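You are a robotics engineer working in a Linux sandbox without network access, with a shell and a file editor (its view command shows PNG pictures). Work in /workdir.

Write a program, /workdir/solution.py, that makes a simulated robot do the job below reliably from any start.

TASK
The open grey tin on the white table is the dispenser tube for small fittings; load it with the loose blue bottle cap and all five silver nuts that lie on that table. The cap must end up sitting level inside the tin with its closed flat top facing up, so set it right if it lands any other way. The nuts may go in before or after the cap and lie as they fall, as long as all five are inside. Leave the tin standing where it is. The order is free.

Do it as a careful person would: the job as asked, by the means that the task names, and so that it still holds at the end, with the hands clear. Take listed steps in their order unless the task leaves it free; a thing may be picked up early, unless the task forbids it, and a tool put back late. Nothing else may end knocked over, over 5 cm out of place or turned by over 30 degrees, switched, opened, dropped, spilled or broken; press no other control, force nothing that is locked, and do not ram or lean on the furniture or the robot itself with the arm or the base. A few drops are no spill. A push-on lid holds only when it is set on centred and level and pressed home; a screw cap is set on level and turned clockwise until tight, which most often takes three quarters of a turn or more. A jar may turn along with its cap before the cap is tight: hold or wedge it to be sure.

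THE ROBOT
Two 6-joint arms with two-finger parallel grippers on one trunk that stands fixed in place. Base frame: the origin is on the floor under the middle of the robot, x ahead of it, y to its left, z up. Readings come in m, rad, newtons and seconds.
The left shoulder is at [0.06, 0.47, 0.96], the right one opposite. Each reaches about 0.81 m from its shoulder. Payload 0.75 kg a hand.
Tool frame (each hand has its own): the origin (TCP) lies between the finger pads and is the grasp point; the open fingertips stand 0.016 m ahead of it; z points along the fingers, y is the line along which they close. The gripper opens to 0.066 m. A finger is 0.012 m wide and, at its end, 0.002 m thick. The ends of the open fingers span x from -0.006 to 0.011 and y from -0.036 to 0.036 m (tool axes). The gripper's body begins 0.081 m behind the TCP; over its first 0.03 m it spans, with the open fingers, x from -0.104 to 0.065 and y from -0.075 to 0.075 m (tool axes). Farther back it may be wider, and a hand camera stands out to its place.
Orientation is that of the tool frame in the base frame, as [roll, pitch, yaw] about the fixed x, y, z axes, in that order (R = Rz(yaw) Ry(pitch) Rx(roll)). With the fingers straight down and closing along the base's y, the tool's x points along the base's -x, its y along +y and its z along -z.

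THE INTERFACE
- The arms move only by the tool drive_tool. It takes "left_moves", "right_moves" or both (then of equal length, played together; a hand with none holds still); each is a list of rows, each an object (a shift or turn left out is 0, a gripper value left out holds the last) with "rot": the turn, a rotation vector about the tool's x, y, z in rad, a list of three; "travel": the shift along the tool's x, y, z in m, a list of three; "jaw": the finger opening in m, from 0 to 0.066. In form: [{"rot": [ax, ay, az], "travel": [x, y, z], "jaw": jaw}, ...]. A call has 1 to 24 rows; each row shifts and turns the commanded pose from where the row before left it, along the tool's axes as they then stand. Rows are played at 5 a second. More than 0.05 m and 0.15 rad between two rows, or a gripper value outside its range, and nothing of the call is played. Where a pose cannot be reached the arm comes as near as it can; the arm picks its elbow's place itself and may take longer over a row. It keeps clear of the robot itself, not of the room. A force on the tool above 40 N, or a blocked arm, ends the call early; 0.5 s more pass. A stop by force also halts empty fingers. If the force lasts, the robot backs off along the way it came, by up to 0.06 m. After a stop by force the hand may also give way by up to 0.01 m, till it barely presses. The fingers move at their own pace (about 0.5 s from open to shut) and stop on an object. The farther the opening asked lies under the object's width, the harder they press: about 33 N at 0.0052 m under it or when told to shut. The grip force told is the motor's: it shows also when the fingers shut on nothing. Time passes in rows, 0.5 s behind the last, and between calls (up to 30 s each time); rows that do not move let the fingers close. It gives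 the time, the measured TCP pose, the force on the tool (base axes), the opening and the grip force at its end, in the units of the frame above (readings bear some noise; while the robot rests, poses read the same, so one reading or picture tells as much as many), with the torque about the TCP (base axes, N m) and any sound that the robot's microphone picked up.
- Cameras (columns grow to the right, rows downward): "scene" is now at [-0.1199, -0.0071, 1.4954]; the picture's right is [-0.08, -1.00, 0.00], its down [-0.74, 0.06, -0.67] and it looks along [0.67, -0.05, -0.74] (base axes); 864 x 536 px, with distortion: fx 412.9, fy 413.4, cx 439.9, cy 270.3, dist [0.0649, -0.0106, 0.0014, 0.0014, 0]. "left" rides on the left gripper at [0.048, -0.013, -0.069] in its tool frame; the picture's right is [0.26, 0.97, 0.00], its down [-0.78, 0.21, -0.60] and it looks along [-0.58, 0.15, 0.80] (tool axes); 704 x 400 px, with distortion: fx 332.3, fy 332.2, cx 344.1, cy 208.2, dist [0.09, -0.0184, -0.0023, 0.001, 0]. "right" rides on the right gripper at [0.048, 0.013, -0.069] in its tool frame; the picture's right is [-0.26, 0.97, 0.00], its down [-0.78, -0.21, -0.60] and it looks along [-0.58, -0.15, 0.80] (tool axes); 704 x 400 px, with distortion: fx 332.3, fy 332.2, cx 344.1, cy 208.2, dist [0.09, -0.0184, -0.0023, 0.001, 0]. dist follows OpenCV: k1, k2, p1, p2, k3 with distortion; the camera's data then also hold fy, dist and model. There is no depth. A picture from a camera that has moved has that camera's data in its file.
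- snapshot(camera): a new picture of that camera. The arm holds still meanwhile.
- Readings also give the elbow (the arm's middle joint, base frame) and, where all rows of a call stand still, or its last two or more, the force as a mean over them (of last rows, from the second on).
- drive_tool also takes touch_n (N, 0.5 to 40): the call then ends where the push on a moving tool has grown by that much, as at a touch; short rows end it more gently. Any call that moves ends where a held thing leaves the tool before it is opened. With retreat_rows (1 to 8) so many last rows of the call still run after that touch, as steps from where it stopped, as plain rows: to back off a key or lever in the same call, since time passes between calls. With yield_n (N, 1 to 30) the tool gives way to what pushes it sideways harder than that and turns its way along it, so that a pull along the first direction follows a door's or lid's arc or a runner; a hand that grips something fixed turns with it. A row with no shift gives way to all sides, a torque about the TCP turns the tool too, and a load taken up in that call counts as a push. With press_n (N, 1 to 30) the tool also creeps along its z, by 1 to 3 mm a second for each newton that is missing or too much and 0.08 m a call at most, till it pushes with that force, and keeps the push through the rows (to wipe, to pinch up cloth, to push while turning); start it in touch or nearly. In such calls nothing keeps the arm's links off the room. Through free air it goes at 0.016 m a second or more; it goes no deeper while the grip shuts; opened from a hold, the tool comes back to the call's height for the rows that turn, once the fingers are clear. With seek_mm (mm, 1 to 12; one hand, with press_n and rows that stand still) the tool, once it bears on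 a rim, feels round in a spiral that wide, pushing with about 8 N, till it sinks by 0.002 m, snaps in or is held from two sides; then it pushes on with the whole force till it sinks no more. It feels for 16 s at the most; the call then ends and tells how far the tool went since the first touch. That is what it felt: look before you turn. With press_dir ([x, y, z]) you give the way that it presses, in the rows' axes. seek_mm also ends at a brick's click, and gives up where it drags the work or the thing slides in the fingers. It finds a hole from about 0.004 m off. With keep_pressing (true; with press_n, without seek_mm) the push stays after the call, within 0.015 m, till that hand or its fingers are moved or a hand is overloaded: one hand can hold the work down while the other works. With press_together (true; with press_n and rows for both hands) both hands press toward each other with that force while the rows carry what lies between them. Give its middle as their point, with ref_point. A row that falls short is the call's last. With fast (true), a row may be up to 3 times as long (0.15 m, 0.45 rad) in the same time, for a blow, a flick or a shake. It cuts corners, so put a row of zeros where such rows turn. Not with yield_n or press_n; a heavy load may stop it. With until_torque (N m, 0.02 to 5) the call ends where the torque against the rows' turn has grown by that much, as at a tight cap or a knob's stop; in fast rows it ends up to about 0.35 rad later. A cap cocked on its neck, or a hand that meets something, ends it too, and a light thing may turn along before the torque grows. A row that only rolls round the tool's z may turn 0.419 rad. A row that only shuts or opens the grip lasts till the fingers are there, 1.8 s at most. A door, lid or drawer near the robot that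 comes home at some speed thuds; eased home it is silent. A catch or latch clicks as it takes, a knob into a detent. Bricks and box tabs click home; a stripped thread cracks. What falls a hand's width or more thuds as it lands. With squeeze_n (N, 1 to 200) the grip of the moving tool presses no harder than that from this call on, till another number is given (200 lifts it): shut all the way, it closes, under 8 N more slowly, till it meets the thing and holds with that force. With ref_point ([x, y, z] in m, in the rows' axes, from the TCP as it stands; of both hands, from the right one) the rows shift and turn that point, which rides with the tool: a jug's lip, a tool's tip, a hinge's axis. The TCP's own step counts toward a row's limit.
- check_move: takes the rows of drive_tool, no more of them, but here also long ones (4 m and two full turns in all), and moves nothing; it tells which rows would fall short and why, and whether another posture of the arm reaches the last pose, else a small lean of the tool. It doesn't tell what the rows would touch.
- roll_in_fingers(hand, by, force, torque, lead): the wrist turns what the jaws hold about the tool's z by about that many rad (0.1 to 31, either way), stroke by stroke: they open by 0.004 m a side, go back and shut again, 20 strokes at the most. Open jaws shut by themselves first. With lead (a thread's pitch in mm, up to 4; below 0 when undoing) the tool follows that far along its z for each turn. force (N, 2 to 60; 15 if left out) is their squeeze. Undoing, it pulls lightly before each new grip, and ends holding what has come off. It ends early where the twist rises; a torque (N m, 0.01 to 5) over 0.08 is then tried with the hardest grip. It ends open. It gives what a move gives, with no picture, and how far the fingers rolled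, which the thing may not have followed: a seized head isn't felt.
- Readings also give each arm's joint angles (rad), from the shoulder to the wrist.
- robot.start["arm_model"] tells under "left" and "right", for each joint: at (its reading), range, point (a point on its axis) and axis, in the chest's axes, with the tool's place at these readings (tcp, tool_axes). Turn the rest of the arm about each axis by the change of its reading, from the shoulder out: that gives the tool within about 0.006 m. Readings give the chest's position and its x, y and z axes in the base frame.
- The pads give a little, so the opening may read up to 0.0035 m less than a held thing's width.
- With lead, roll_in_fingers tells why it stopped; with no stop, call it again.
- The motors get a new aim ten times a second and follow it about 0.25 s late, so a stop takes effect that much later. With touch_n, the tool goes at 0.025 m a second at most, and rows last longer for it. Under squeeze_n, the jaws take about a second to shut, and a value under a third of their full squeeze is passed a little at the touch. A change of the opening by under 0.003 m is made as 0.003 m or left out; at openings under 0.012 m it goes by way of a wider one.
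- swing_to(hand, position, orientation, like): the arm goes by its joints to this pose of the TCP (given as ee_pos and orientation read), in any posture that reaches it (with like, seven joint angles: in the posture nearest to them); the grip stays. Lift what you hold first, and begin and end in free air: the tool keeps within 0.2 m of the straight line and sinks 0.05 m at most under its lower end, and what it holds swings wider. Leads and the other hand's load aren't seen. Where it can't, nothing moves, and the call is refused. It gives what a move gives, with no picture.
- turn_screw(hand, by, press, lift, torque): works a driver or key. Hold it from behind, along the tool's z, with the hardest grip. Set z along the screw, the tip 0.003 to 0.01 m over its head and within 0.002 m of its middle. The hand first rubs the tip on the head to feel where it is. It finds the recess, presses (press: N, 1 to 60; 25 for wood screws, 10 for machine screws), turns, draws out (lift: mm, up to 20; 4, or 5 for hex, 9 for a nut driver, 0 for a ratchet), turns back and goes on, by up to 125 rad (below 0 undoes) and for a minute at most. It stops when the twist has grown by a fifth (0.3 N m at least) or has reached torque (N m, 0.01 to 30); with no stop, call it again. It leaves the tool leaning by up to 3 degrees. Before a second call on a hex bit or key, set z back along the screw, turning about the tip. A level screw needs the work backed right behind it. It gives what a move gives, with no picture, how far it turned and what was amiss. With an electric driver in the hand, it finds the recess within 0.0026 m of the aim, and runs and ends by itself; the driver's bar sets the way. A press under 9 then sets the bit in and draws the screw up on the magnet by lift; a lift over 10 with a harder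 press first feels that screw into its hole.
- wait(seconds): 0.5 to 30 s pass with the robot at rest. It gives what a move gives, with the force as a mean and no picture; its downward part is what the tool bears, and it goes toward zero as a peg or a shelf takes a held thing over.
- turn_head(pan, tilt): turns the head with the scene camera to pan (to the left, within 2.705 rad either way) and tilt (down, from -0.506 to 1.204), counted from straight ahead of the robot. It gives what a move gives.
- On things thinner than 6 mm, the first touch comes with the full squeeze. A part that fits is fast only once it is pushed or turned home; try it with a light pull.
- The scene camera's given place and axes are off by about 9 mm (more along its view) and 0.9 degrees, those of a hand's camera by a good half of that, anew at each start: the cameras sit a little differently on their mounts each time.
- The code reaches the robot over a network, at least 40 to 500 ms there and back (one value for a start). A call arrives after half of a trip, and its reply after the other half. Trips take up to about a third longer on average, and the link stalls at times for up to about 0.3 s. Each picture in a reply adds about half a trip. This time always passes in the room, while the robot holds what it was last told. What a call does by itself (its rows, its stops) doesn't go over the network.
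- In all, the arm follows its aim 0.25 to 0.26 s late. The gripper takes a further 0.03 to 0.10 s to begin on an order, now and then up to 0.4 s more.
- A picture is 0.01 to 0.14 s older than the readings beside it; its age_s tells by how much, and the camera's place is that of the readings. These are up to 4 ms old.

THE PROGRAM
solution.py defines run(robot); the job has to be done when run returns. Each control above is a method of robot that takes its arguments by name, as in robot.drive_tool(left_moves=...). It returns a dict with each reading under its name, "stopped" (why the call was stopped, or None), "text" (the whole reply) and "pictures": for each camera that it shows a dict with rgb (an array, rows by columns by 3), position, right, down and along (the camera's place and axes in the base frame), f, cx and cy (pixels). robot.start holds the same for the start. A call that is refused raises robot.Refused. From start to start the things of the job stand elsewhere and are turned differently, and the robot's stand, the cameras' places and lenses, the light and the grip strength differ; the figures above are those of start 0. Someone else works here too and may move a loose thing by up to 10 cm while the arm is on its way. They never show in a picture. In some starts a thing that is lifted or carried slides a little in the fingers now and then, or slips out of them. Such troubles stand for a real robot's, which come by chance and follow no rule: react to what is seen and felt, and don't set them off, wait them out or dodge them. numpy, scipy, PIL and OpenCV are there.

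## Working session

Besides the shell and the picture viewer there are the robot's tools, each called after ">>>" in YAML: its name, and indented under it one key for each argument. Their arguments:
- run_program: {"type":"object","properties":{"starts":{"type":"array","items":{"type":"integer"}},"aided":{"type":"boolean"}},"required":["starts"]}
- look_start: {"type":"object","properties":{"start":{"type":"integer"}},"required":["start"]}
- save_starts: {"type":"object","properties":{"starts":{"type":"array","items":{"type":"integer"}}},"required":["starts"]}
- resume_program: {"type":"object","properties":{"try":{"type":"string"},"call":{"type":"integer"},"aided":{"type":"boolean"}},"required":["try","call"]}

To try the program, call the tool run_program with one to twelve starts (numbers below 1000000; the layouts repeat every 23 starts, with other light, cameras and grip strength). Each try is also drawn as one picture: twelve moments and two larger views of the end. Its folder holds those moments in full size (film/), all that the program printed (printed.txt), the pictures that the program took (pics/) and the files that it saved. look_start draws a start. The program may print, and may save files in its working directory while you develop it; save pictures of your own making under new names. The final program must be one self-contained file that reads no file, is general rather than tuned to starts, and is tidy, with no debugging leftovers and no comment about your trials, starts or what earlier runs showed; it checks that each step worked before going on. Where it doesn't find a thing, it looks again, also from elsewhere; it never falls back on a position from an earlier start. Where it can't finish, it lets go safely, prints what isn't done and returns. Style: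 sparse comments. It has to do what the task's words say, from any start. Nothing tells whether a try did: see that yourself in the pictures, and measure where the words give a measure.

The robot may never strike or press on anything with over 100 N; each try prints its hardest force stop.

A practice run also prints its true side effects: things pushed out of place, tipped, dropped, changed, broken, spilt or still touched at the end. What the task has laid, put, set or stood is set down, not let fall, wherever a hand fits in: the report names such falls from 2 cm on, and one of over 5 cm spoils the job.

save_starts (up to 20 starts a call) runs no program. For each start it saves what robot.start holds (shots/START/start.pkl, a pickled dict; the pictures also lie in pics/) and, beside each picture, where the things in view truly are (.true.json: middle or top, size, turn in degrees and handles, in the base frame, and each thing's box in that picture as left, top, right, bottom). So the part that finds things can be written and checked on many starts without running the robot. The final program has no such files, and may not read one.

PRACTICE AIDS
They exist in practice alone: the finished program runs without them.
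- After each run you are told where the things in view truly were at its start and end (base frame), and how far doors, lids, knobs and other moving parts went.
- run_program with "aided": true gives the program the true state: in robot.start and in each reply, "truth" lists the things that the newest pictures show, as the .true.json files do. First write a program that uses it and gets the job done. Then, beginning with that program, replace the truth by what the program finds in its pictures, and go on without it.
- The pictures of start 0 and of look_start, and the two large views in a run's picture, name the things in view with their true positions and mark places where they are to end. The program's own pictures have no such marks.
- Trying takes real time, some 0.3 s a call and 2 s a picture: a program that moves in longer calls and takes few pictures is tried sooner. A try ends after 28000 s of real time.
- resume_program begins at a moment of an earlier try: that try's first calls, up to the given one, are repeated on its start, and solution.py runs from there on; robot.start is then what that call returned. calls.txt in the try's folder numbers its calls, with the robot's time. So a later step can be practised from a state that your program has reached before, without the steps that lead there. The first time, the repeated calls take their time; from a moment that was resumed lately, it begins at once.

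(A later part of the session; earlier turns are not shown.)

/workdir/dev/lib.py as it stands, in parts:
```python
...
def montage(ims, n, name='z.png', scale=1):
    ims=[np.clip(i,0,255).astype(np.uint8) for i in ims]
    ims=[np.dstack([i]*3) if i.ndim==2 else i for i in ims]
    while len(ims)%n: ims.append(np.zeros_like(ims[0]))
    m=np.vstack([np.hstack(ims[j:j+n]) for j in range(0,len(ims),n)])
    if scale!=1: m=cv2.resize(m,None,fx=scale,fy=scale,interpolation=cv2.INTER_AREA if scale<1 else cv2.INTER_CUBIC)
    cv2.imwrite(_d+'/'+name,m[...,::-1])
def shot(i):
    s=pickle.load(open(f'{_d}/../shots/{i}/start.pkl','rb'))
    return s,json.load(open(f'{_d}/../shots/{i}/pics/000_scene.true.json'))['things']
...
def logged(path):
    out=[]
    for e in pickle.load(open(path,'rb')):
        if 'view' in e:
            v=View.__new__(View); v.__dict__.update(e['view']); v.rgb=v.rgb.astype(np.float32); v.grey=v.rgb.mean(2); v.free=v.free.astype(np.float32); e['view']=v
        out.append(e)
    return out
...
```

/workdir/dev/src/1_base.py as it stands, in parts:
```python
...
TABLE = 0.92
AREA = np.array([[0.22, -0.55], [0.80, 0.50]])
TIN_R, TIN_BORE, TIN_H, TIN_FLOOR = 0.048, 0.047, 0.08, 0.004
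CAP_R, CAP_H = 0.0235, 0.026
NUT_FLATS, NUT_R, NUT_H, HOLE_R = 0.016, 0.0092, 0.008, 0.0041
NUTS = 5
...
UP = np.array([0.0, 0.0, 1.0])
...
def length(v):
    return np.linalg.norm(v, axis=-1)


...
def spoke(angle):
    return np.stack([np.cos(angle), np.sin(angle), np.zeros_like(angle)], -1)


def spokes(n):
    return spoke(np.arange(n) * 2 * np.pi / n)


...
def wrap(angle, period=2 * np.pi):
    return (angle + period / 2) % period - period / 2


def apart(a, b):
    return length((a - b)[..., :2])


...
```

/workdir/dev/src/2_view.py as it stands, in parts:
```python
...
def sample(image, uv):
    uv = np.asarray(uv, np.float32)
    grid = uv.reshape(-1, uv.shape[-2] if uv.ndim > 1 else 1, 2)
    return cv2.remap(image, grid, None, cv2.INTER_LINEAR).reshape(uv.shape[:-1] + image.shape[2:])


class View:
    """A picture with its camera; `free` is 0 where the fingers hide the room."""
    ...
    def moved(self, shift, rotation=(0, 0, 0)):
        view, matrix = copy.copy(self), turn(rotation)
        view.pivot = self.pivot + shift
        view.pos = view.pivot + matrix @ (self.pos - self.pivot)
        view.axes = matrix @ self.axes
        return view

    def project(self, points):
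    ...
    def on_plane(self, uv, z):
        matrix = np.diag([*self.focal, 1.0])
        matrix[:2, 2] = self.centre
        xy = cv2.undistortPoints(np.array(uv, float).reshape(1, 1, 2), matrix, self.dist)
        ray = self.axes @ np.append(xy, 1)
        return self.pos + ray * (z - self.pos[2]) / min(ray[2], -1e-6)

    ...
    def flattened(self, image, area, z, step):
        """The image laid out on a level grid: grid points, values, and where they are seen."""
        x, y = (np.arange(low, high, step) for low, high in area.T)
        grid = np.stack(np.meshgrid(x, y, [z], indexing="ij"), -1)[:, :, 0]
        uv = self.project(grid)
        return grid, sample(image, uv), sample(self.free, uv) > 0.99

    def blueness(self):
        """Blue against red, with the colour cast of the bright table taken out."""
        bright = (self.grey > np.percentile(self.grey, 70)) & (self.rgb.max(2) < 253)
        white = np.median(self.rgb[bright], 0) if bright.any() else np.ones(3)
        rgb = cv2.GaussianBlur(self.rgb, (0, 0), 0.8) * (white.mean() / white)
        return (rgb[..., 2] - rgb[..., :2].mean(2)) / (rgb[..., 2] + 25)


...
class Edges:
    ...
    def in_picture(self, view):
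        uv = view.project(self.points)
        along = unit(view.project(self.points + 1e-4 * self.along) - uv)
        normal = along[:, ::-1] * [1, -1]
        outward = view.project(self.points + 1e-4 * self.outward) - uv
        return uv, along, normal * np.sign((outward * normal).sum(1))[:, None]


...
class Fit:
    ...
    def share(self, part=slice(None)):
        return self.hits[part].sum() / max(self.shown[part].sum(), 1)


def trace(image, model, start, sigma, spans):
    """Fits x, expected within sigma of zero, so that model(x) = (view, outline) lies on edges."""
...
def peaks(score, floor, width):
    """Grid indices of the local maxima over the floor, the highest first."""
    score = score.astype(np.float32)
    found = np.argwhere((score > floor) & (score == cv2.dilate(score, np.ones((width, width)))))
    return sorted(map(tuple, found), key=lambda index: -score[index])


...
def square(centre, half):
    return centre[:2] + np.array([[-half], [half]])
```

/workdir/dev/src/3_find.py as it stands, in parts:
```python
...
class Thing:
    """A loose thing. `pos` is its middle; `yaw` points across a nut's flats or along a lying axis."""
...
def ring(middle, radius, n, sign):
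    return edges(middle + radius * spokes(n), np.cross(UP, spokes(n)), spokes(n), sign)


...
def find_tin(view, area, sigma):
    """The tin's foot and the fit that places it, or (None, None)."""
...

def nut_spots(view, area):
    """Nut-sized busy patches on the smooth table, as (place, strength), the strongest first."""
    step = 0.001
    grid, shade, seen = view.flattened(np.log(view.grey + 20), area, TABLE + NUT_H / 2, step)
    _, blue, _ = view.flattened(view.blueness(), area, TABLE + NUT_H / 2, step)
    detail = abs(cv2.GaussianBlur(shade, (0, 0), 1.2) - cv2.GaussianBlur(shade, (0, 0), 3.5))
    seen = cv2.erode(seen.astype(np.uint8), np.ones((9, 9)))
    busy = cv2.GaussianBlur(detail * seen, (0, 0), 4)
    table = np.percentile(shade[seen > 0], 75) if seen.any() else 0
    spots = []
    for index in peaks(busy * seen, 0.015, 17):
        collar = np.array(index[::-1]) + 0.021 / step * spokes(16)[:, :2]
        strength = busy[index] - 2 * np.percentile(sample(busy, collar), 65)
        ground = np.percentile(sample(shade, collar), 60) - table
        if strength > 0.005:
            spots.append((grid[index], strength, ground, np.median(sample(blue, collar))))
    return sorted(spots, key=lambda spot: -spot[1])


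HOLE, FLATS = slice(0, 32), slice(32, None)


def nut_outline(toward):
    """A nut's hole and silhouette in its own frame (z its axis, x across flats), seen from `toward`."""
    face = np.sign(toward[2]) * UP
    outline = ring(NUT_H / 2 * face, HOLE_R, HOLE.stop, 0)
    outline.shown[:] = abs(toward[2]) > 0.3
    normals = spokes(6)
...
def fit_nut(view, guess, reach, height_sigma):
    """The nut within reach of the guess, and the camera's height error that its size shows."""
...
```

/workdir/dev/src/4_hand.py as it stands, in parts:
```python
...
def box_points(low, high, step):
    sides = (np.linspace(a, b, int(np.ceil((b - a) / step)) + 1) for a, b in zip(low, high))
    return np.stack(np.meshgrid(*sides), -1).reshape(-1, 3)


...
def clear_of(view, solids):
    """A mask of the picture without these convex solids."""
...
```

View /workdir/dev/z.png

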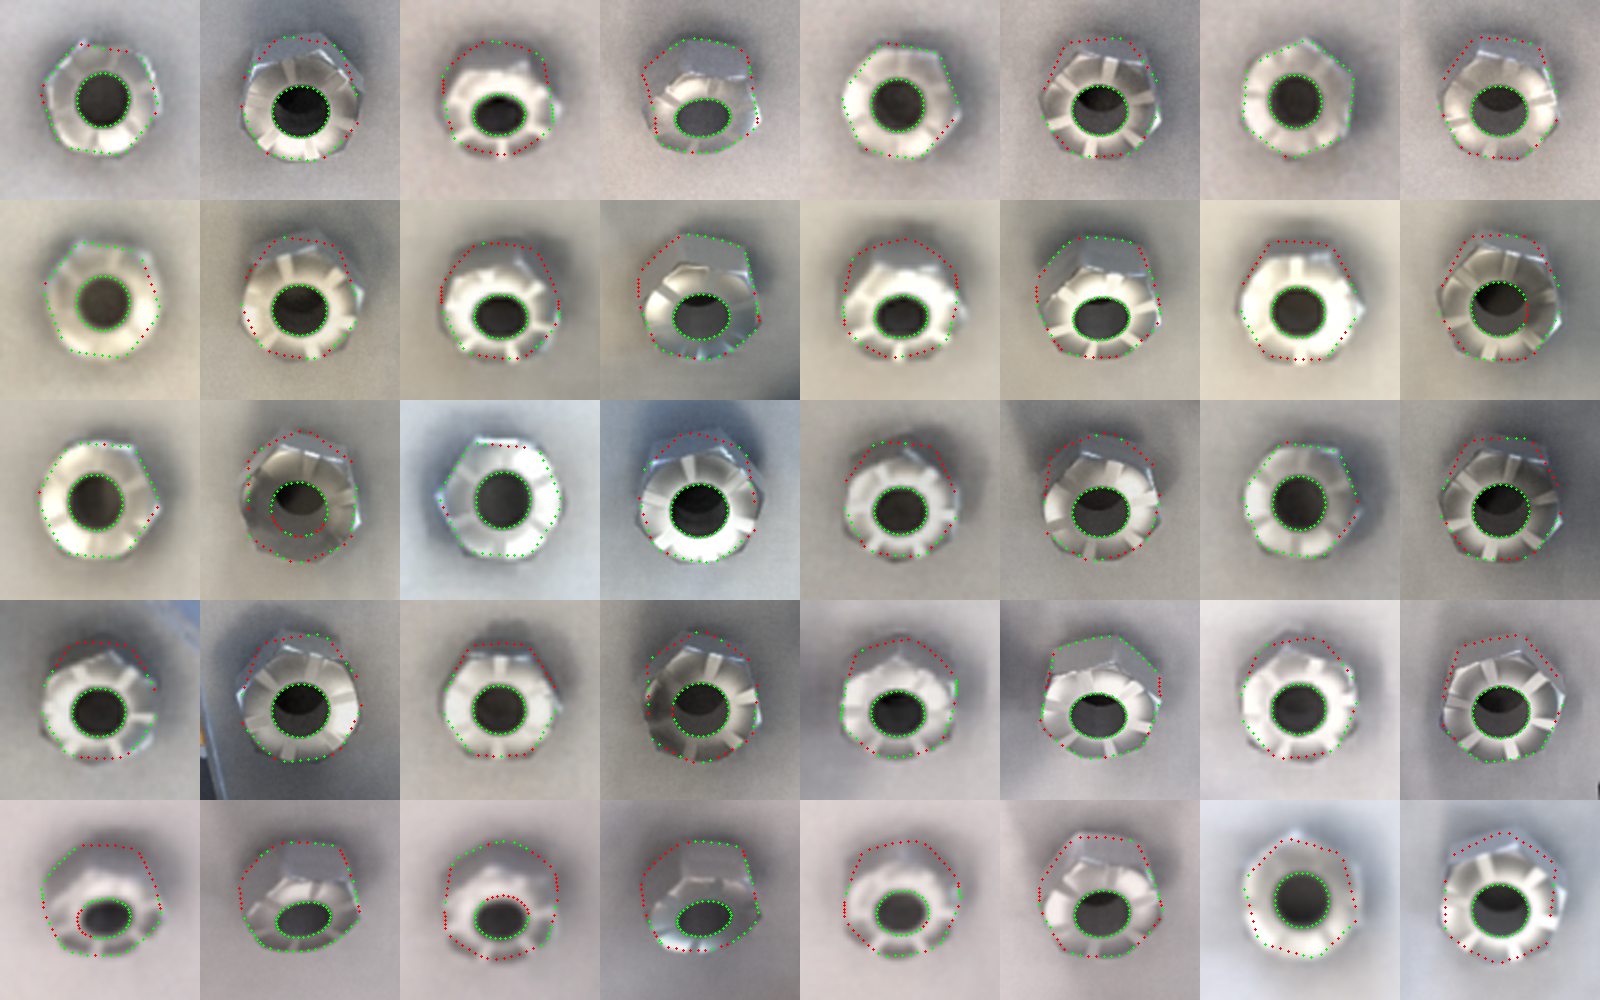

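```bash
cd /workdir/dev; python - <<'E'
p='src/3_find.py'; s=open(p).read()
i=s.index('HOLE, FLATS =')
s=s[:i]+'''def fit_nut(view, guess, reach):
    """A flat nut within reach of the guess, found by its hole, and the camera's height error that its size shows."""
    image = 60 * np.log(view.grey + 20)
    top = view.on_plane(view.project(guess), TABLE + NUT_H)
    scale = view.focal[0] / length(top - view.pos)
    slope = np.dstack(np.gradient(cv2.GaussianBlur(image, (0, 0), max(0.7, 0.0004 * scale)))[::-1])
    shifts = box_points((-reach, -reach, 0), (reach, reach, 0), 0.0005)
    uv, along, normal = ring(top, HOLE_R, 32, 1).in_picture(view)
    g = sample(slope, uv + (view.project(top + shifts) - view.project(top))[:, None])
    match = np.tanh(((g * normal).sum(2) - abs((g * along).sum(2))) * scale / 12000).mean(1)
    top = top + shifts[match.argmax()]
    slant = (view.pos - top) / (view.pos - top)[2] - UP

    def placed(x):
        return view.moved(x[2] * UP), top + [x[0], x[1], 0] - x[2] * slant

    def model(x):
        seen, middle = placed(x)
        return seen, ring(middle, HOLE_R, 32, 1)

    fit = trace(image, model, np.zeros(3), [0.002, 0.002, 0.006], (3, 2.5, 2, 2))
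    seen, top = placed(fit.x)
    angles = np.arange(120) * 2 * np.pi / 120
    face = sample(image, seen.project(top + np.linspace(0.0055, 0.0072, 5)[:, None, None] * spoke(angles))).mean(0)
    stripes = abs(face - (np.roll(face, 4) + np.roll(face, -4)) / 2)
    signed = face - (np.roll(face, 4) + np.roll(face, -4)) / 2
    beats = [(f * np.exp(6j * angles)).mean() for f in (stripes, signed, signed ** 2, np.maximum(signed, 0))]
    return Thing("nut", top - NUT_H / 2 * UP, "flat", 0, match.max()), fit.x[2], fit, beats, face


'''
open(p,'w').write(s)
E
cat > t8.py <<'E'
from lib import *
import time
E=[];Y=[];F=[]
for st in (1,2,4,5,13,16):
  L=logged(f'../runs/008_start{st}/log.pkl')
  for i,e in enumerate(L):
    if e['tag']!='far' or e['truth']['name']!='nut': continue
    if i+4>=len(L) or L[i+4]['tag']!='floor': continue
    floor=L[i+4]['floor']; p=np.array(e['truth']['centre']); out=''
    row=[];yy=[];ff=[]
    for k in range(4):
        v=L[i+k]['view']; t=time.time()
        if k==0:
            S=nut_spots(v,square(p,0.05)); p=min(S,key=lambda s:apart(s[0],p))[0]
        n,dz,fit,beats,face=fit_nut(v,p,0.006 if k==0 else 0.01); p=n.pos
        ty=np.radians(e['truth']['yaw']+30)
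        dy=np.degrees(wrap(np.angle(beats)/6-ty,np.pi/3)); yy.append(dy)
        ff.append(np.roll(face,-int(round(ty/(2*np.pi)*120))))
        out+=' | %.2f h%.2f z%5.1f %s'%(n.score,fit.share(),dz*1000+floor,np.round(dy).astype(int))
        row.append(dz*1000+floor)
    E.append(row); Y.append(yy); F.append(ff); print(st,out)
print(np.mean(E,0),np.std(E,0))
print(np.percentile(np.abs(Y),90,axis=0))
F=np.array(F); F=(F-F.mean(2,keepdims=True))*4+128
montage([cv2.resize(F[:,k],None,fx=6,fy=12,interpolation=cv2.INTER_NEAREST) for k in range(4)],2)
E
python t8.py
```

```text
1  | 0.99 h1.00 z  2.1 [  1 -11   1   0] | 1.00 h1.00 z -1.2 [ 0 17 -1  1] | 1.00 h1.00 z -1.4 [-1 -3  0 -2] | 1.00 h1.00 z -1.1 [-1 -1 -1 -1]
1  | 1.00 h1.00 z  7.5 [2 3 2 2] | 0.99 h1.00 z -0.4 [3 2 3 3] | 0.98 h1.00 z -2.0 [ 3 25  3  4] | 0.97 h1.00 z -1.7 [  2 -25   3   2]
1  | 0.99 h1.00 z  4.7 [ 2 28  2  4] | 1.00 h1.00 z  0.3 [3 3 3 3] | 1.00 h1.00 z -0.6 [2 3 2 3] | 0.99 h1.00 z -0.8 [2 2 2 2]
1  | 0.99 h1.00 z  5.4 [  3 -25   3   1] | 1.00 h1.00 z -0.8 [ 4 21  3  5] | 0.99 h1.00 z -1.6 [  1 -28   2   1] | 0.98 h1.00 z -2.1 [ 1 26  2  4]
2  | 0.97 h1.00 z  8.4 [-3 -4 -2 -4] | 1.00 h1.00 z  3.0 [0 0 0 0] | 1.00 h1.00 z  1.9 [ 0 -1  0 -1] | 1.00 h1.00 z  1.2 [ 1 -1  0  0]
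2  | 1.00 h1.00 z  6.7 [1 1 1 1] | 0.95 h1.00 z -2.4 [  1 -28   1   1] | 0.94 h1.00 z -2.3 [  1 -29   1   2] | 0.93 h1.00 z -2.6 [ 2 29  2  6]
2  | 1.00 h1.00 z  6.4 [0 1 0 1] | 1.00 h1.00 z -0.8 [1 1 1 1] | 1.00 h1.00 z -1.3 [1 1 1 1] | 1.00 h1.00 z -1.4 [1 0 1 1]
2  | 1.00 h1.00 z  4.4 [2 0 1 1] | 0.98 h1.00 z -2.4 [0 0 0 0] | 0.83 h0.84 z -2.9 [0 2 1 1] | 0.84 h0.91 z -2.4 [0 3 0 1]
2  | 0.99 h1.00 z  2.2 [ -2 -26  -1  -5] | 0.99 h1.00 z -2.9 [ 0 28 -1  2] | 0.64 h0.69 z -3.7 [-2 27 -2 -1] | 0.79 h0.97 z -3.5 [-2 14  1  4]
4  | 0.99 h1.00 z  1.0 [-2 27 -2 -1] | 1.00 h1.00 z  0.3 [-3 -2 -2 -3] | 1.00 h1.00 z  0.2 [-2 -3 -2 -3] | 1.00 h1.00 z  0.3 [-2 -3 -2 -3]
4  | 1.00 h1.00 z  4.7 [2 2 1 2] | 1.00 h1.00 z -1.6 [4 1 3 3] | 1.00 h1.00 z -2.5 [  1 -15   0  -1] | 0.98 h1.00 z -2.1 [ 0 -2  0  0]
4  | 0.99 h1.00 z  3.4 [ 1 28  1  4] | 0.99 h1.00 z -1.5 [2 1 2 1] | 0.99 h1.00 z -1.7 [1 2 1 2] | 0.97 h1.00 z -1.5 [1 2 1 1]
4  | 1.00 h1.00 z  5.6 [1 0 1 1] | 0.99 h1.00 z -2.9 [  2 -26   2   1] | 1.00 h1.00 z -2.5 [4 3 4 4] | 1.00 h1.00 z -1.7 [2 5 2 3]
4  | 1.00 h1.00 z  3.6 [ 1 18  1  1] | 0.99 h1.00 z -1.4 [1 1 2 1] | 0.92 h0.94 z -2.0 [0 3 1 2] | 0.69 h0.72 z -1.7 [3 3 3 3]
5  | 1.00 h1.00 z  5.1 [ 1 15  1  3] | 1.00 h1.00 z -0.6 [0 1 0 1] | 1.00 h1.00 z -1.0 [1 0 1 0] | 1.00 h1.00 z -1.4 [ 0 -1  0 -1]
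5  | 1.00 h1.00 z  4.1 [1 1 1 1] | 1.00 h1.00 z -0.9 [1 0 0 0] | 1.00 h1.00 z -1.4 [0 1 0 0] | 1.00 h1.00 z -1.2 [0 1 0 0]
5  | 0.94 h1.00 z  7.8 [5 4 5 5] | 0.99 h1.00 z  2.9 [4 5 4 4] | 0.96 h1.00 z  1.0 [5 6 4 5] | 0.93 h1.00 z  0.0 [5 7 4 5]
5  | 0.96 h1.00 z  7.0 [5 5 6 5] | 0.91 h1.00 z -2.4 [  5 -25   5   2] | 0.95 h1.00 z -1.2 [  5 -26   6   7] | 0.95 h1.00 z -0.8 [  5 -23   6   4]
5  | 0.97 h1.00 z  8.7 [5 6 5 5] | 0.99 h1.00 z  1.4 [  5 -16   5   3] | 0.99 h1.00 z  0.7 [  4 -19   5   3] | 0.99 h1.00 z -0.2 [  5 -25   5   5]
13  | 0.98 h1.00 z  7.8 [  1 -30   2   1] | 1.00 h1.00 z  4.0 [2 0 2 1] | 1.00 h1.00 z  2.3 [2 2 2 2] | 1.00 h1.00 z  1.7 [3 1 2 2]
13  | 0.97 h1.00 z  6.7 [ -1 -29   0 -15] | 1.00 h1.00 z  3.0 [0 3 0 1] | 0.99 h1.00 z  0.8 [ 1 -5  2 -1] | 1.00 h1.00 z  0.3 [ 1 -2  1 -1]
13  | 0.97 h1.00 z  1.3 [-3 -4 -2 -3] | 0.96 h1.00 z  0.7 [3 5 3 4] | 0.74 h0.84 z -1.0 [ 3 29  3  4] | 0.48 h0.59 z  8.3 [-7 13  8 13]
13  | 0.91 h1.00 z  1.6 [  0 -30   0  29] | 1.00 h1.00 z  3.4 [3 2 3 3] | 1.00 h1.00 z  1.6 [3 3 3 3] | 1.00 h1.00 z  0.9 [3 3 3 3]
16  | 1.00 h1.00 z -2.1 [0 0 0 0] | 1.00 h1.00 z -4.3 [-1  1 -1  0] | 1.00 h1.00 z -3.4 [-1 -1 -1 -1] | 1.00 h1.00 z -3.1 [-1 -1 -1 -1]
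16  | 0.99 h1.00 z -1.7 [0 5 1 1] | 0.96 h1.00 z -4.8 [0 0 0 0] | 0.80 h0.91 z -3.8 [0 0 0 0] | 0.42 h0.69 z -3.9 [-1  0  0  0]
16  | 1.00 h1.00 z  3.2 [-1 -1 -1 -1] | 0.98 h1.00 z -0.2 [0 2 0 0] | 0.94 h1.00 z -0.7 [0 1 0 0] | 0.91 h1.00 z -0.6 [-1 26 -1 -1]
16  | 0.97 h1.00 z -1.7 [-1 26 -1  2] | 0.96 h1.00 z -3.9 [ 2 25  2  5] | 0.80 h0.91 z -3.1 [ 3 23  3 11] | 0.64 h0.75 z -3.5 [  0 -28   1 -25]
16  | 0.98 h1.00 z -0.6 [  0 -10   0  -2] | 0.99 h1.00 z -3.3 [ 1 24  1  2] | 0.69 h0.78 z -3.8 [ 4 23  4 14] | 0.63 h0.72 z -4.3 [ -1 -27   0 -21]
[ 4.1 -0.7 -1.3 -1. ] [3.1 2.4 1.7 2.3]
[[ 3.8 28.2  3.3  5.3]
 [ 3.8 25.1  3.5  4.2]
 [ 4.5 27.5  4.1  5.6]
 [ 4.8 26.5  4.7  7.8]]
```

View /workdir/dev/z.png

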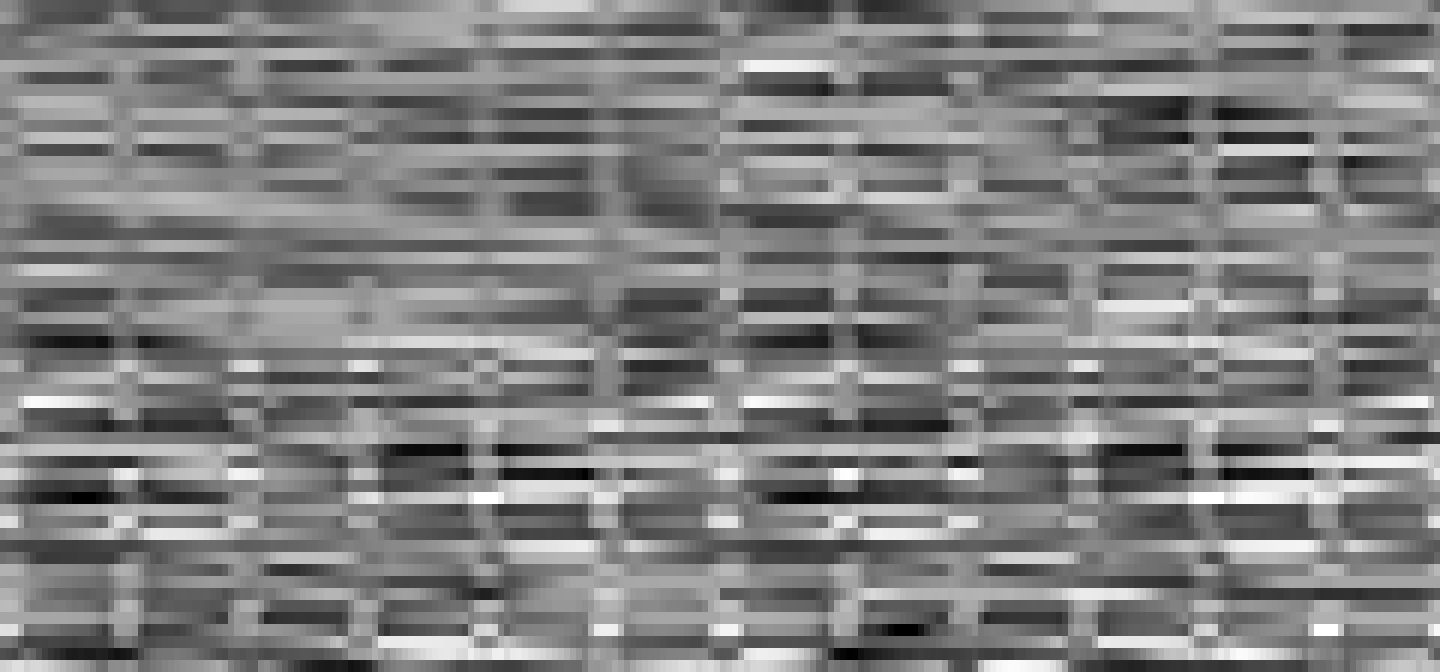

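```bash
cd /workdir/dev; cat > t9.py <<'E'
import lib
from lib import *
D=[]
for st in (1,2,4,5,13,16):
  L=logged(f'../runs/008_start{st}/log.pkl')
  for i,e in enumerate(L):
    if e['tag']!='far' or e['truth']['name']!='nut': continue
    if i+4>=len(L) or L[i+4]['tag']!='floor': continue
    floor=L[i+4]['floor']; p=np.array(e['truth']['centre']); row=[]
    for k in range(4):
        v=L[i+k]['view']
        if k==0:
            S=nut_spots(v,square(p,0.05)); p=min(S,key=lambda s:apart(s[0],p))[0]
        n,dz,fit,beats,face=fit_nut(v,p,0.006 if k==0 else 0.01); p=n.pos
        top=p+0.004*UP; v=v.moved(dz*UP); slant=(v.pos-top)/(v.pos-top)[2]-UP; r=[]
        for im in (60*np.log(v.grey+20),v.grey,255*(v.grey/255)**1.5,255*(v.grey/255)**2.2):
            f=trace(im,lambda x:(v.moved(x[2]*UP),ring(top+[x[0],x[1],0]-x[2]*slant,0.004,32,1)),np.zeros(3),[.002,.002,.03],(2,2,2))
            r.append((f.x[2]+dz)*1000+floor)
        row.append(r)
    D.append(row)
D=np.array(D); np.set_printoptions(precision=2)
print(np.median(D,0)); print(np.std(D,0)); print(D[:,2].T)
E
python t9.py
```

```text
[[  2.5   -4.89  -8.33 -11.16]
 [ -4.06  -5.96  -7.    -8.04]
 [ -3.71  -4.77  -5.43  -6.17]
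 [ -3.24  -4.07  -4.56  -5.26]]
[[7.89 5.87 5.08 4.61]
 [2.46 1.83 1.59 1.42]
 [1.81 1.37 1.2  1.08]
 [2.41 2.23 2.18 2.15]]
[[-3.75 -3.94 -2.99 -4.06 -0.2  -4.42 -3.27 -5.35 -6.59 -2.55 -4.62 -3.93 -4.84 -4.27 -3.07 -3.66 -0.72 -2.9  -1.48 -0.13 -1.61 -3.68 -1.01 -5.52 -6.29 -2.31 -5.67 -6.62]
 [-5.23 -4.83 -4.47 -5.39 -2.96 -5.19 -4.59 -6.46 -7.33 -4.56 -5.67 -5.08 -6.25 -5.14 -4.13 -4.58 -2.01 -3.96 -3.14 -2.65 -3.87 -4.71 -2.82 -6.02 -6.69 -2.84 -6.12 -6.95]
 [-5.99 -5.35 -5.25 -6.15 -4.36 -5.65 -5.29 -7.09 -7.7  -5.5  -6.27 -5.73 -7.01 -5.61 -4.68 -5.06 -2.78 -4.62 -4.11 -3.93 -5.04 -5.31 -3.72 -6.3  -6.85 -3.19 -6.35 -7.23]
 [-6.74 -6.05 -6.06 -7.1  -5.8  -6.19 -6.05 -7.79 -8.18 -6.39 -6.93 -6.39 -7.85 -6.14 -5.28 -5.56 -3.76 -5.45 -5.33 -5.34 -6.38 -6.09 -4.69 -6.64 -7.05 -3.69 -6.71 -7.71]]
```

```bash
cd /workdir/dev; python - <<'E'
p='src/3_find.py'; s=open(p).read()
s=s.replace("fit = trace(image, model, np.zeros(3), [0.002, 0.002, 0.006], (3, 2.5, 2, 2))","light = 150 * (view.grey / np.percentile(view.grey, 85)) ** 2.2\n    rough = trace(image, model, np.zeros(3), [0.002, 0.002, 0.008], (3, 2.5))\n    fit = trace(light, model, rough.x, [0.002, 0.002, 0.008], (2, 2))")
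i=s.index('    stripes = abs(face')
s=s[:i]+'''    beat = (abs(face - (np.roll(face, 4) + np.roll(face, -4)) / 2) * np.exp(6j * angles)).mean()
    return Thing("nut", top - NUT_H / 2 * UP, "flat", np.angle(beat) / 6, match.max()), fit.x[2], rough, abs(beat)


'''
open(p,'w').write(s)
p='src/1_base.py'; s=open(p).read()
s=s.replace("0.016, 0.0092, 0.008, 0.0041","0.016, 0.0093, 0.008, 0.00425").replace("0.048, 0.047, 0.08","0.048, 0.0465, 0.08")
open(p,'w').write(s)
E
cat > t1.py <<'E'
from lib import *
import time
pos=[];neg=[];miss=[];ims=[]
for i in range(40):
    s,T=shot(i); v=View(s['pictures']['scene'])
    foot,fit=find_tin(v,AREA,[.01,.01,.015,.003,.003])
    tin=[o for o in T if o['name']=='spares tin'][0]['centre']
    off=v.on_plane(v.moved(fit.x[2]*UP).project(foot+TIN_H*UP),TABLE+TIN_H)-tin
    nuts=[o for o in T if o['name']=='nut' and 'box' in o]
    t=time.time(); S=nut_spots(v,AREA); t2=time.time()-t
    got=set()
    for p,*f in S:
        uv=v.project(p); d=[length(uv-np.reshape(o['box'],(2,2)).mean(0)) for o in nuts]
        if min(d)<6: pos.append(f+[apart(p-off,np.array(nuts[np.argmin(d)]['centre']))]); got.add(np.argmin(d))
        else: neg.append(f+[i,*p[:2],*uv])
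    for k,o in enumerate(nuts):
        if k not in got:
            miss.append((i,o['centre'])); ims.append(cv2.resize(cv2.getRectSubPix(v.rgb.astype(np.uint8),(41,41),tuple(np.reshape(o['box'],(2,2)).mean(0))),None,fx=3,fy=3))
pos=np.array(pos);neg=np.array(neg)
np.set_printoptions(precision=3)
print(len(pos),np.percentile(pos,[0,2,10,50,90,98,100],axis=0)); print(miss,t2)
k=(neg[:,1]>-0.45)&(neg[:,2]<0.15)
print(len(neg),k.sum()); N=neg[k][np.argsort(-neg[k,0])]; print(N[:28,:6],[(N[:,0]>t).sum() for t in (.01,.02,.03)])
while len(ims)%14: ims.append(np.zeros((123,123,3)))
for n in N[:56]: ims.append(cv2.resize(cv2.getRectSubPix(shot(int(n[3]))[0]['pictures']['scene']['rgb'],(41,41),tuple(n[6:])),None,fx=3,fy=3))
montage(ims,14)
E
python t1.py
```

```text
193 [[ 0.036 -0.219 -0.058  0.001]
 [ 0.09  -0.168 -0.037  0.001]
 [ 0.12  -0.099 -0.02   0.002]
 [ 0.165 -0.033  0.002  0.004]
 [ 0.226 -0.003  0.026  0.009]
 [ 0.269  0.011  0.04   0.012]
 [ 0.293  0.124  0.068  0.024]]
[(4, [0.563, -0.336, 0.924]), (28, [0.546, 0.202, 0.924])] 0.13086748123168945
3921 2831
[[ 0.328  0.016  0.006 16.     0.517 -0.174]
 [ 0.311 -0.041  0.    15.     0.718  0.496]
 [ 0.294  0.028 -0.172 37.     0.459  0.356]
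 [ 0.292 -0.015  0.025 18.     0.608  0.357]
 [ 0.278 -0.081  0.     5.     0.763  0.494]
 [ 0.276 -0.008 -0.211 20.     0.49   0.374]
 [ 0.269 -0.023 -0.4    1.     0.679  0.454]
 [ 0.261  0.023  0.    12.     0.402 -0.55 ]
 [ 0.257  0.021  0.     1.     0.742  0.487]
 [ 0.257 -0.024  0.118 15.     0.39   0.323]
 [ 0.256 -0.008 -0.08  15.     0.462  0.362]
 [ 0.254 -0.003  0.108 37.     0.388  0.318]
 [ 0.251 -0.024  0.024 18.     0.608  0.482]
 [ 0.251  0.031  0.    34.     0.713  0.499]
 [ 0.245 -0.027 -0.167 19.     0.473  0.331]
 [ 0.242 -0.003  0.076 14.     0.369  0.315]
 [ 0.239  0.012  0.003 19.     0.551 -0.203]
 [ 0.237 -0.002 -0.071 28.     0.491  0.35 ]
 [ 0.236 -0.206  0.144  5.     0.383  0.296]
 [ 0.235  0.004 -0.017 12.     0.556 -0.116]
 [ 0.232  0.     0.093 20.     0.417  0.334]
 [ 0.231 -0.011 -0.007 29.     0.547 -0.175]
 [ 0.23  -0.026  0.026 13.     0.561  0.228]
 [ 0.228 -0.055  0.013 18.     0.65   0.499]
 [ 0.227 -0.014  0.113  1.     0.347  0.28 ]
 [ 0.224  0.119 -0.278 38.     0.455  0.357]
 [ 0.221 -0.006 -0.312  3.     0.454  0.367]
 [ 0.221  0.009  0.005 16.     0.512 -0.294]] [np.int64(2428), np.int64(1888), np.int64(1536)]
```

View /workdir/dev/z.png

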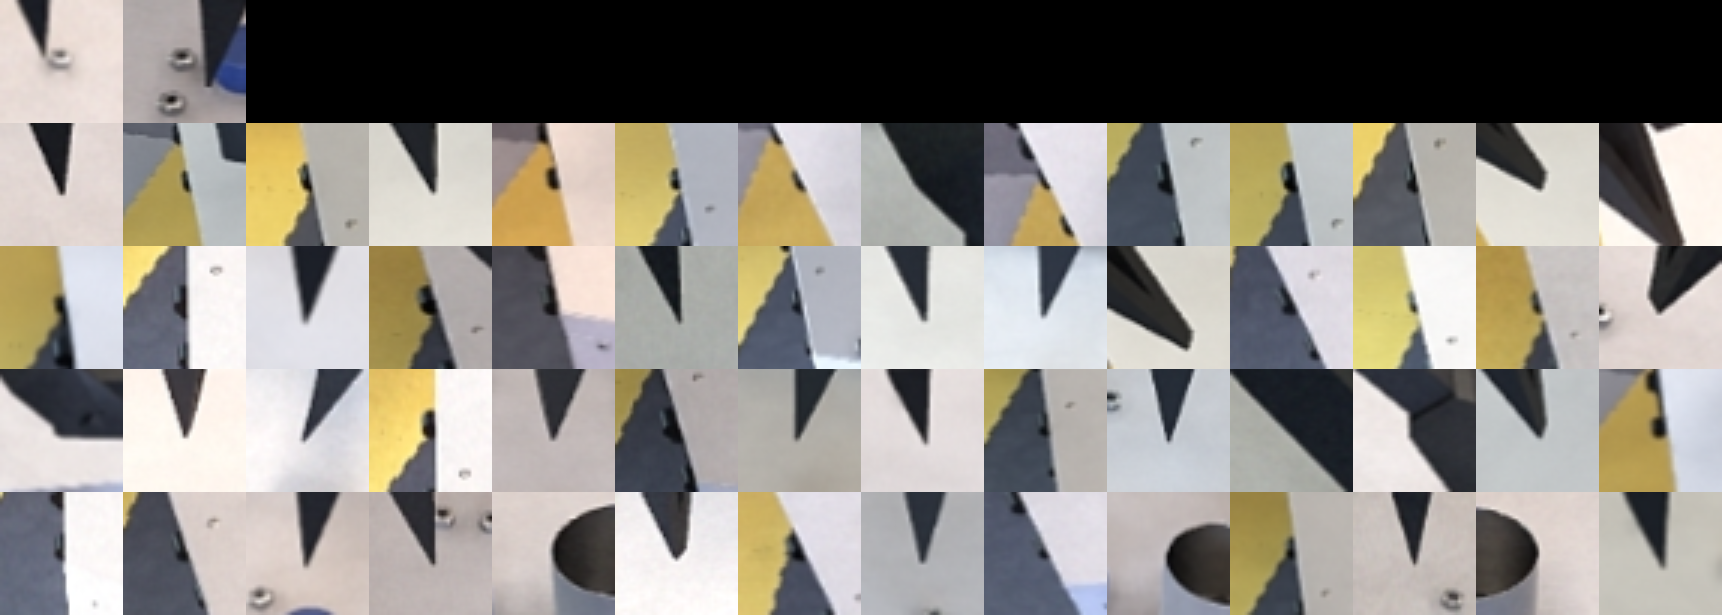

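```bash
cd /workdir/dev; python - <<'E'
p='src/3_find.py'; s=open(p).read()
i=s.index('def nut_spots'); j=s.index('def fit_nut')
s=s[:i]+'''def nut_spots(view, area):
    """Nut-sized busy patches with bare table round them, as (place, strength), the strongest first."""
    step = 0.001
    grid, shade, seen = view.flattened(np.log(view.grey + 20), area, TABLE + NUT_H / 2, step)
    _, blue, _ = view.flattened(view.blueness(), area, TABLE + NUT_H / 2, step)
    seen = cv2.erode(seen.astype(np.uint8), np.ones((7, 7)))
    if not seen.any():
        return []
    soft = cv2.GaussianBlur(shade, (0, 0), 1.2)
    dx, dy = np.gradient(soft) * (seen * (abs(blue) < 0.2))
    xx, xy, yy = (cv2.GaussianBlur(d.astype(np.float32), (0, 0), 4.5) for d in (dx * dx, dx * dy, dy * dy))
    busy = np.sqrt(np.maximum((xx + yy) / 2 - np.hypot((xx - yy) / 2, xy), 0))
    table = np.percentile(shade[seen > 0], 75)
    spots = []
    for index in peaks(busy * seen, 0.008, 17):
        collar = np.array(index[::-1]) + 0.018 / step * spokes(24)[:, :2]
        collar = collar[sample(seen.astype(np.float32), collar) > 0.99]
        if len(collar) < 12:
            continue
        ground = np.median(sample(soft, collar))
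        bare = (abs(sample(soft, collar) - ground) < 0.2) & (abs(sample(blue, collar)) < 0.13)
        strength = busy[index] - np.median(sample(busy, collar))
        spots.append((grid[index], strength, ground - table, bare.mean()))
    return sorted(spots, key=lambda spot: -spot[1])


'''+s[j:]
open(p,'w').write(s)
p='t1.py'; s=open(p).read()
s=s.replace("    nuts=[o","    seen=v.moved(fit.x[2]*UP); v.free=clear_of(seen,[foot+TIN_R*spokes(32)+np.array([0,TIN_H])[:,None,None]*UP])\n    nuts=[o")
s=s.replace("k=(neg[:,1]>-0.45)&(neg[:,2]<0.15)","k=(neg[:,1]>-0.45)&(neg[:,2]>0.7)")
open(p,'w').write(s)
E
python t1.py
```

```text
195 [[ 0.04  -0.245  0.583  0.   ]
 [ 0.045 -0.219  0.823  0.001]
 [ 0.062 -0.132  0.892  0.002]
 [ 0.092 -0.057  1.     0.004]
 [ 0.124 -0.024  1.     0.009]
 [ 0.146 -0.009  1.     0.012]
 [ 0.159  0.109  1.     0.022]]
[] 0.1441788673400879
2946 370
[[ 0.116  0.     0.792 16.     0.51  -0.292]
 [ 0.112 -0.062  0.708 37.     0.762  0.379]
 [ 0.11  -0.012  0.708 12.     0.697 -0.227]
 [ 0.107  0.031  0.708 28.     0.633  0.297]
 [ 0.1   -0.021  0.833 18.     0.605  0.48 ]
 [ 0.099 -0.011  0.708 29.     0.675 -0.299]
 [ 0.099 -0.041  0.708 15.     0.671  0.263]
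 [ 0.097  0.035  0.792 34.     0.616  0.454]
 [ 0.095 -0.008  0.708 26.     0.581  0.227]
 [ 0.094  0.026  0.846  9.     0.303 -0.55 ]
 [ 0.093  0.012  0.875 16.     0.509 -0.173]
 [ 0.093 -0.19   0.708 30.     0.683 -0.483]
 [ 0.092 -0.017  0.833 12.     0.549 -0.23 ]
 [ 0.092 -0.079  0.708 13.     0.661  0.352]
 [ 0.089 -0.016  0.792 13.     0.55   0.335]
 [ 0.089 -0.012  0.833 14.     0.6    0.373]
 [ 0.088 -0.09   0.708 14.     0.754  0.384]
 [ 0.086  0.018  0.792 36.     0.552  0.39 ]
 [ 0.085 -0.003  0.792 26.     0.487  0.245]
 [ 0.085 -0.006  0.708 22.     0.645 -0.264]
 [ 0.085 -0.063  0.708  0.     0.666 -0.249]
 [ 0.082 -0.002  0.833 22.     0.541 -0.28 ]
 [ 0.081  0.041  0.792 28.     0.511  0.291]
 [ 0.081 -0.082  0.792 39.     0.566 -0.356]
 [ 0.08   0.017  0.833 32.     0.527  0.249]
 [ 0.08  -0.126  0.708  7.     0.774 -0.454]
 [ 0.079 -0.081  0.708 32.     0.652  0.24 ]
 [ 0.079 -0.096  0.792 38.     0.534 -0.311]] [np.int64(305), np.int64(189), np.int64(105)]
```

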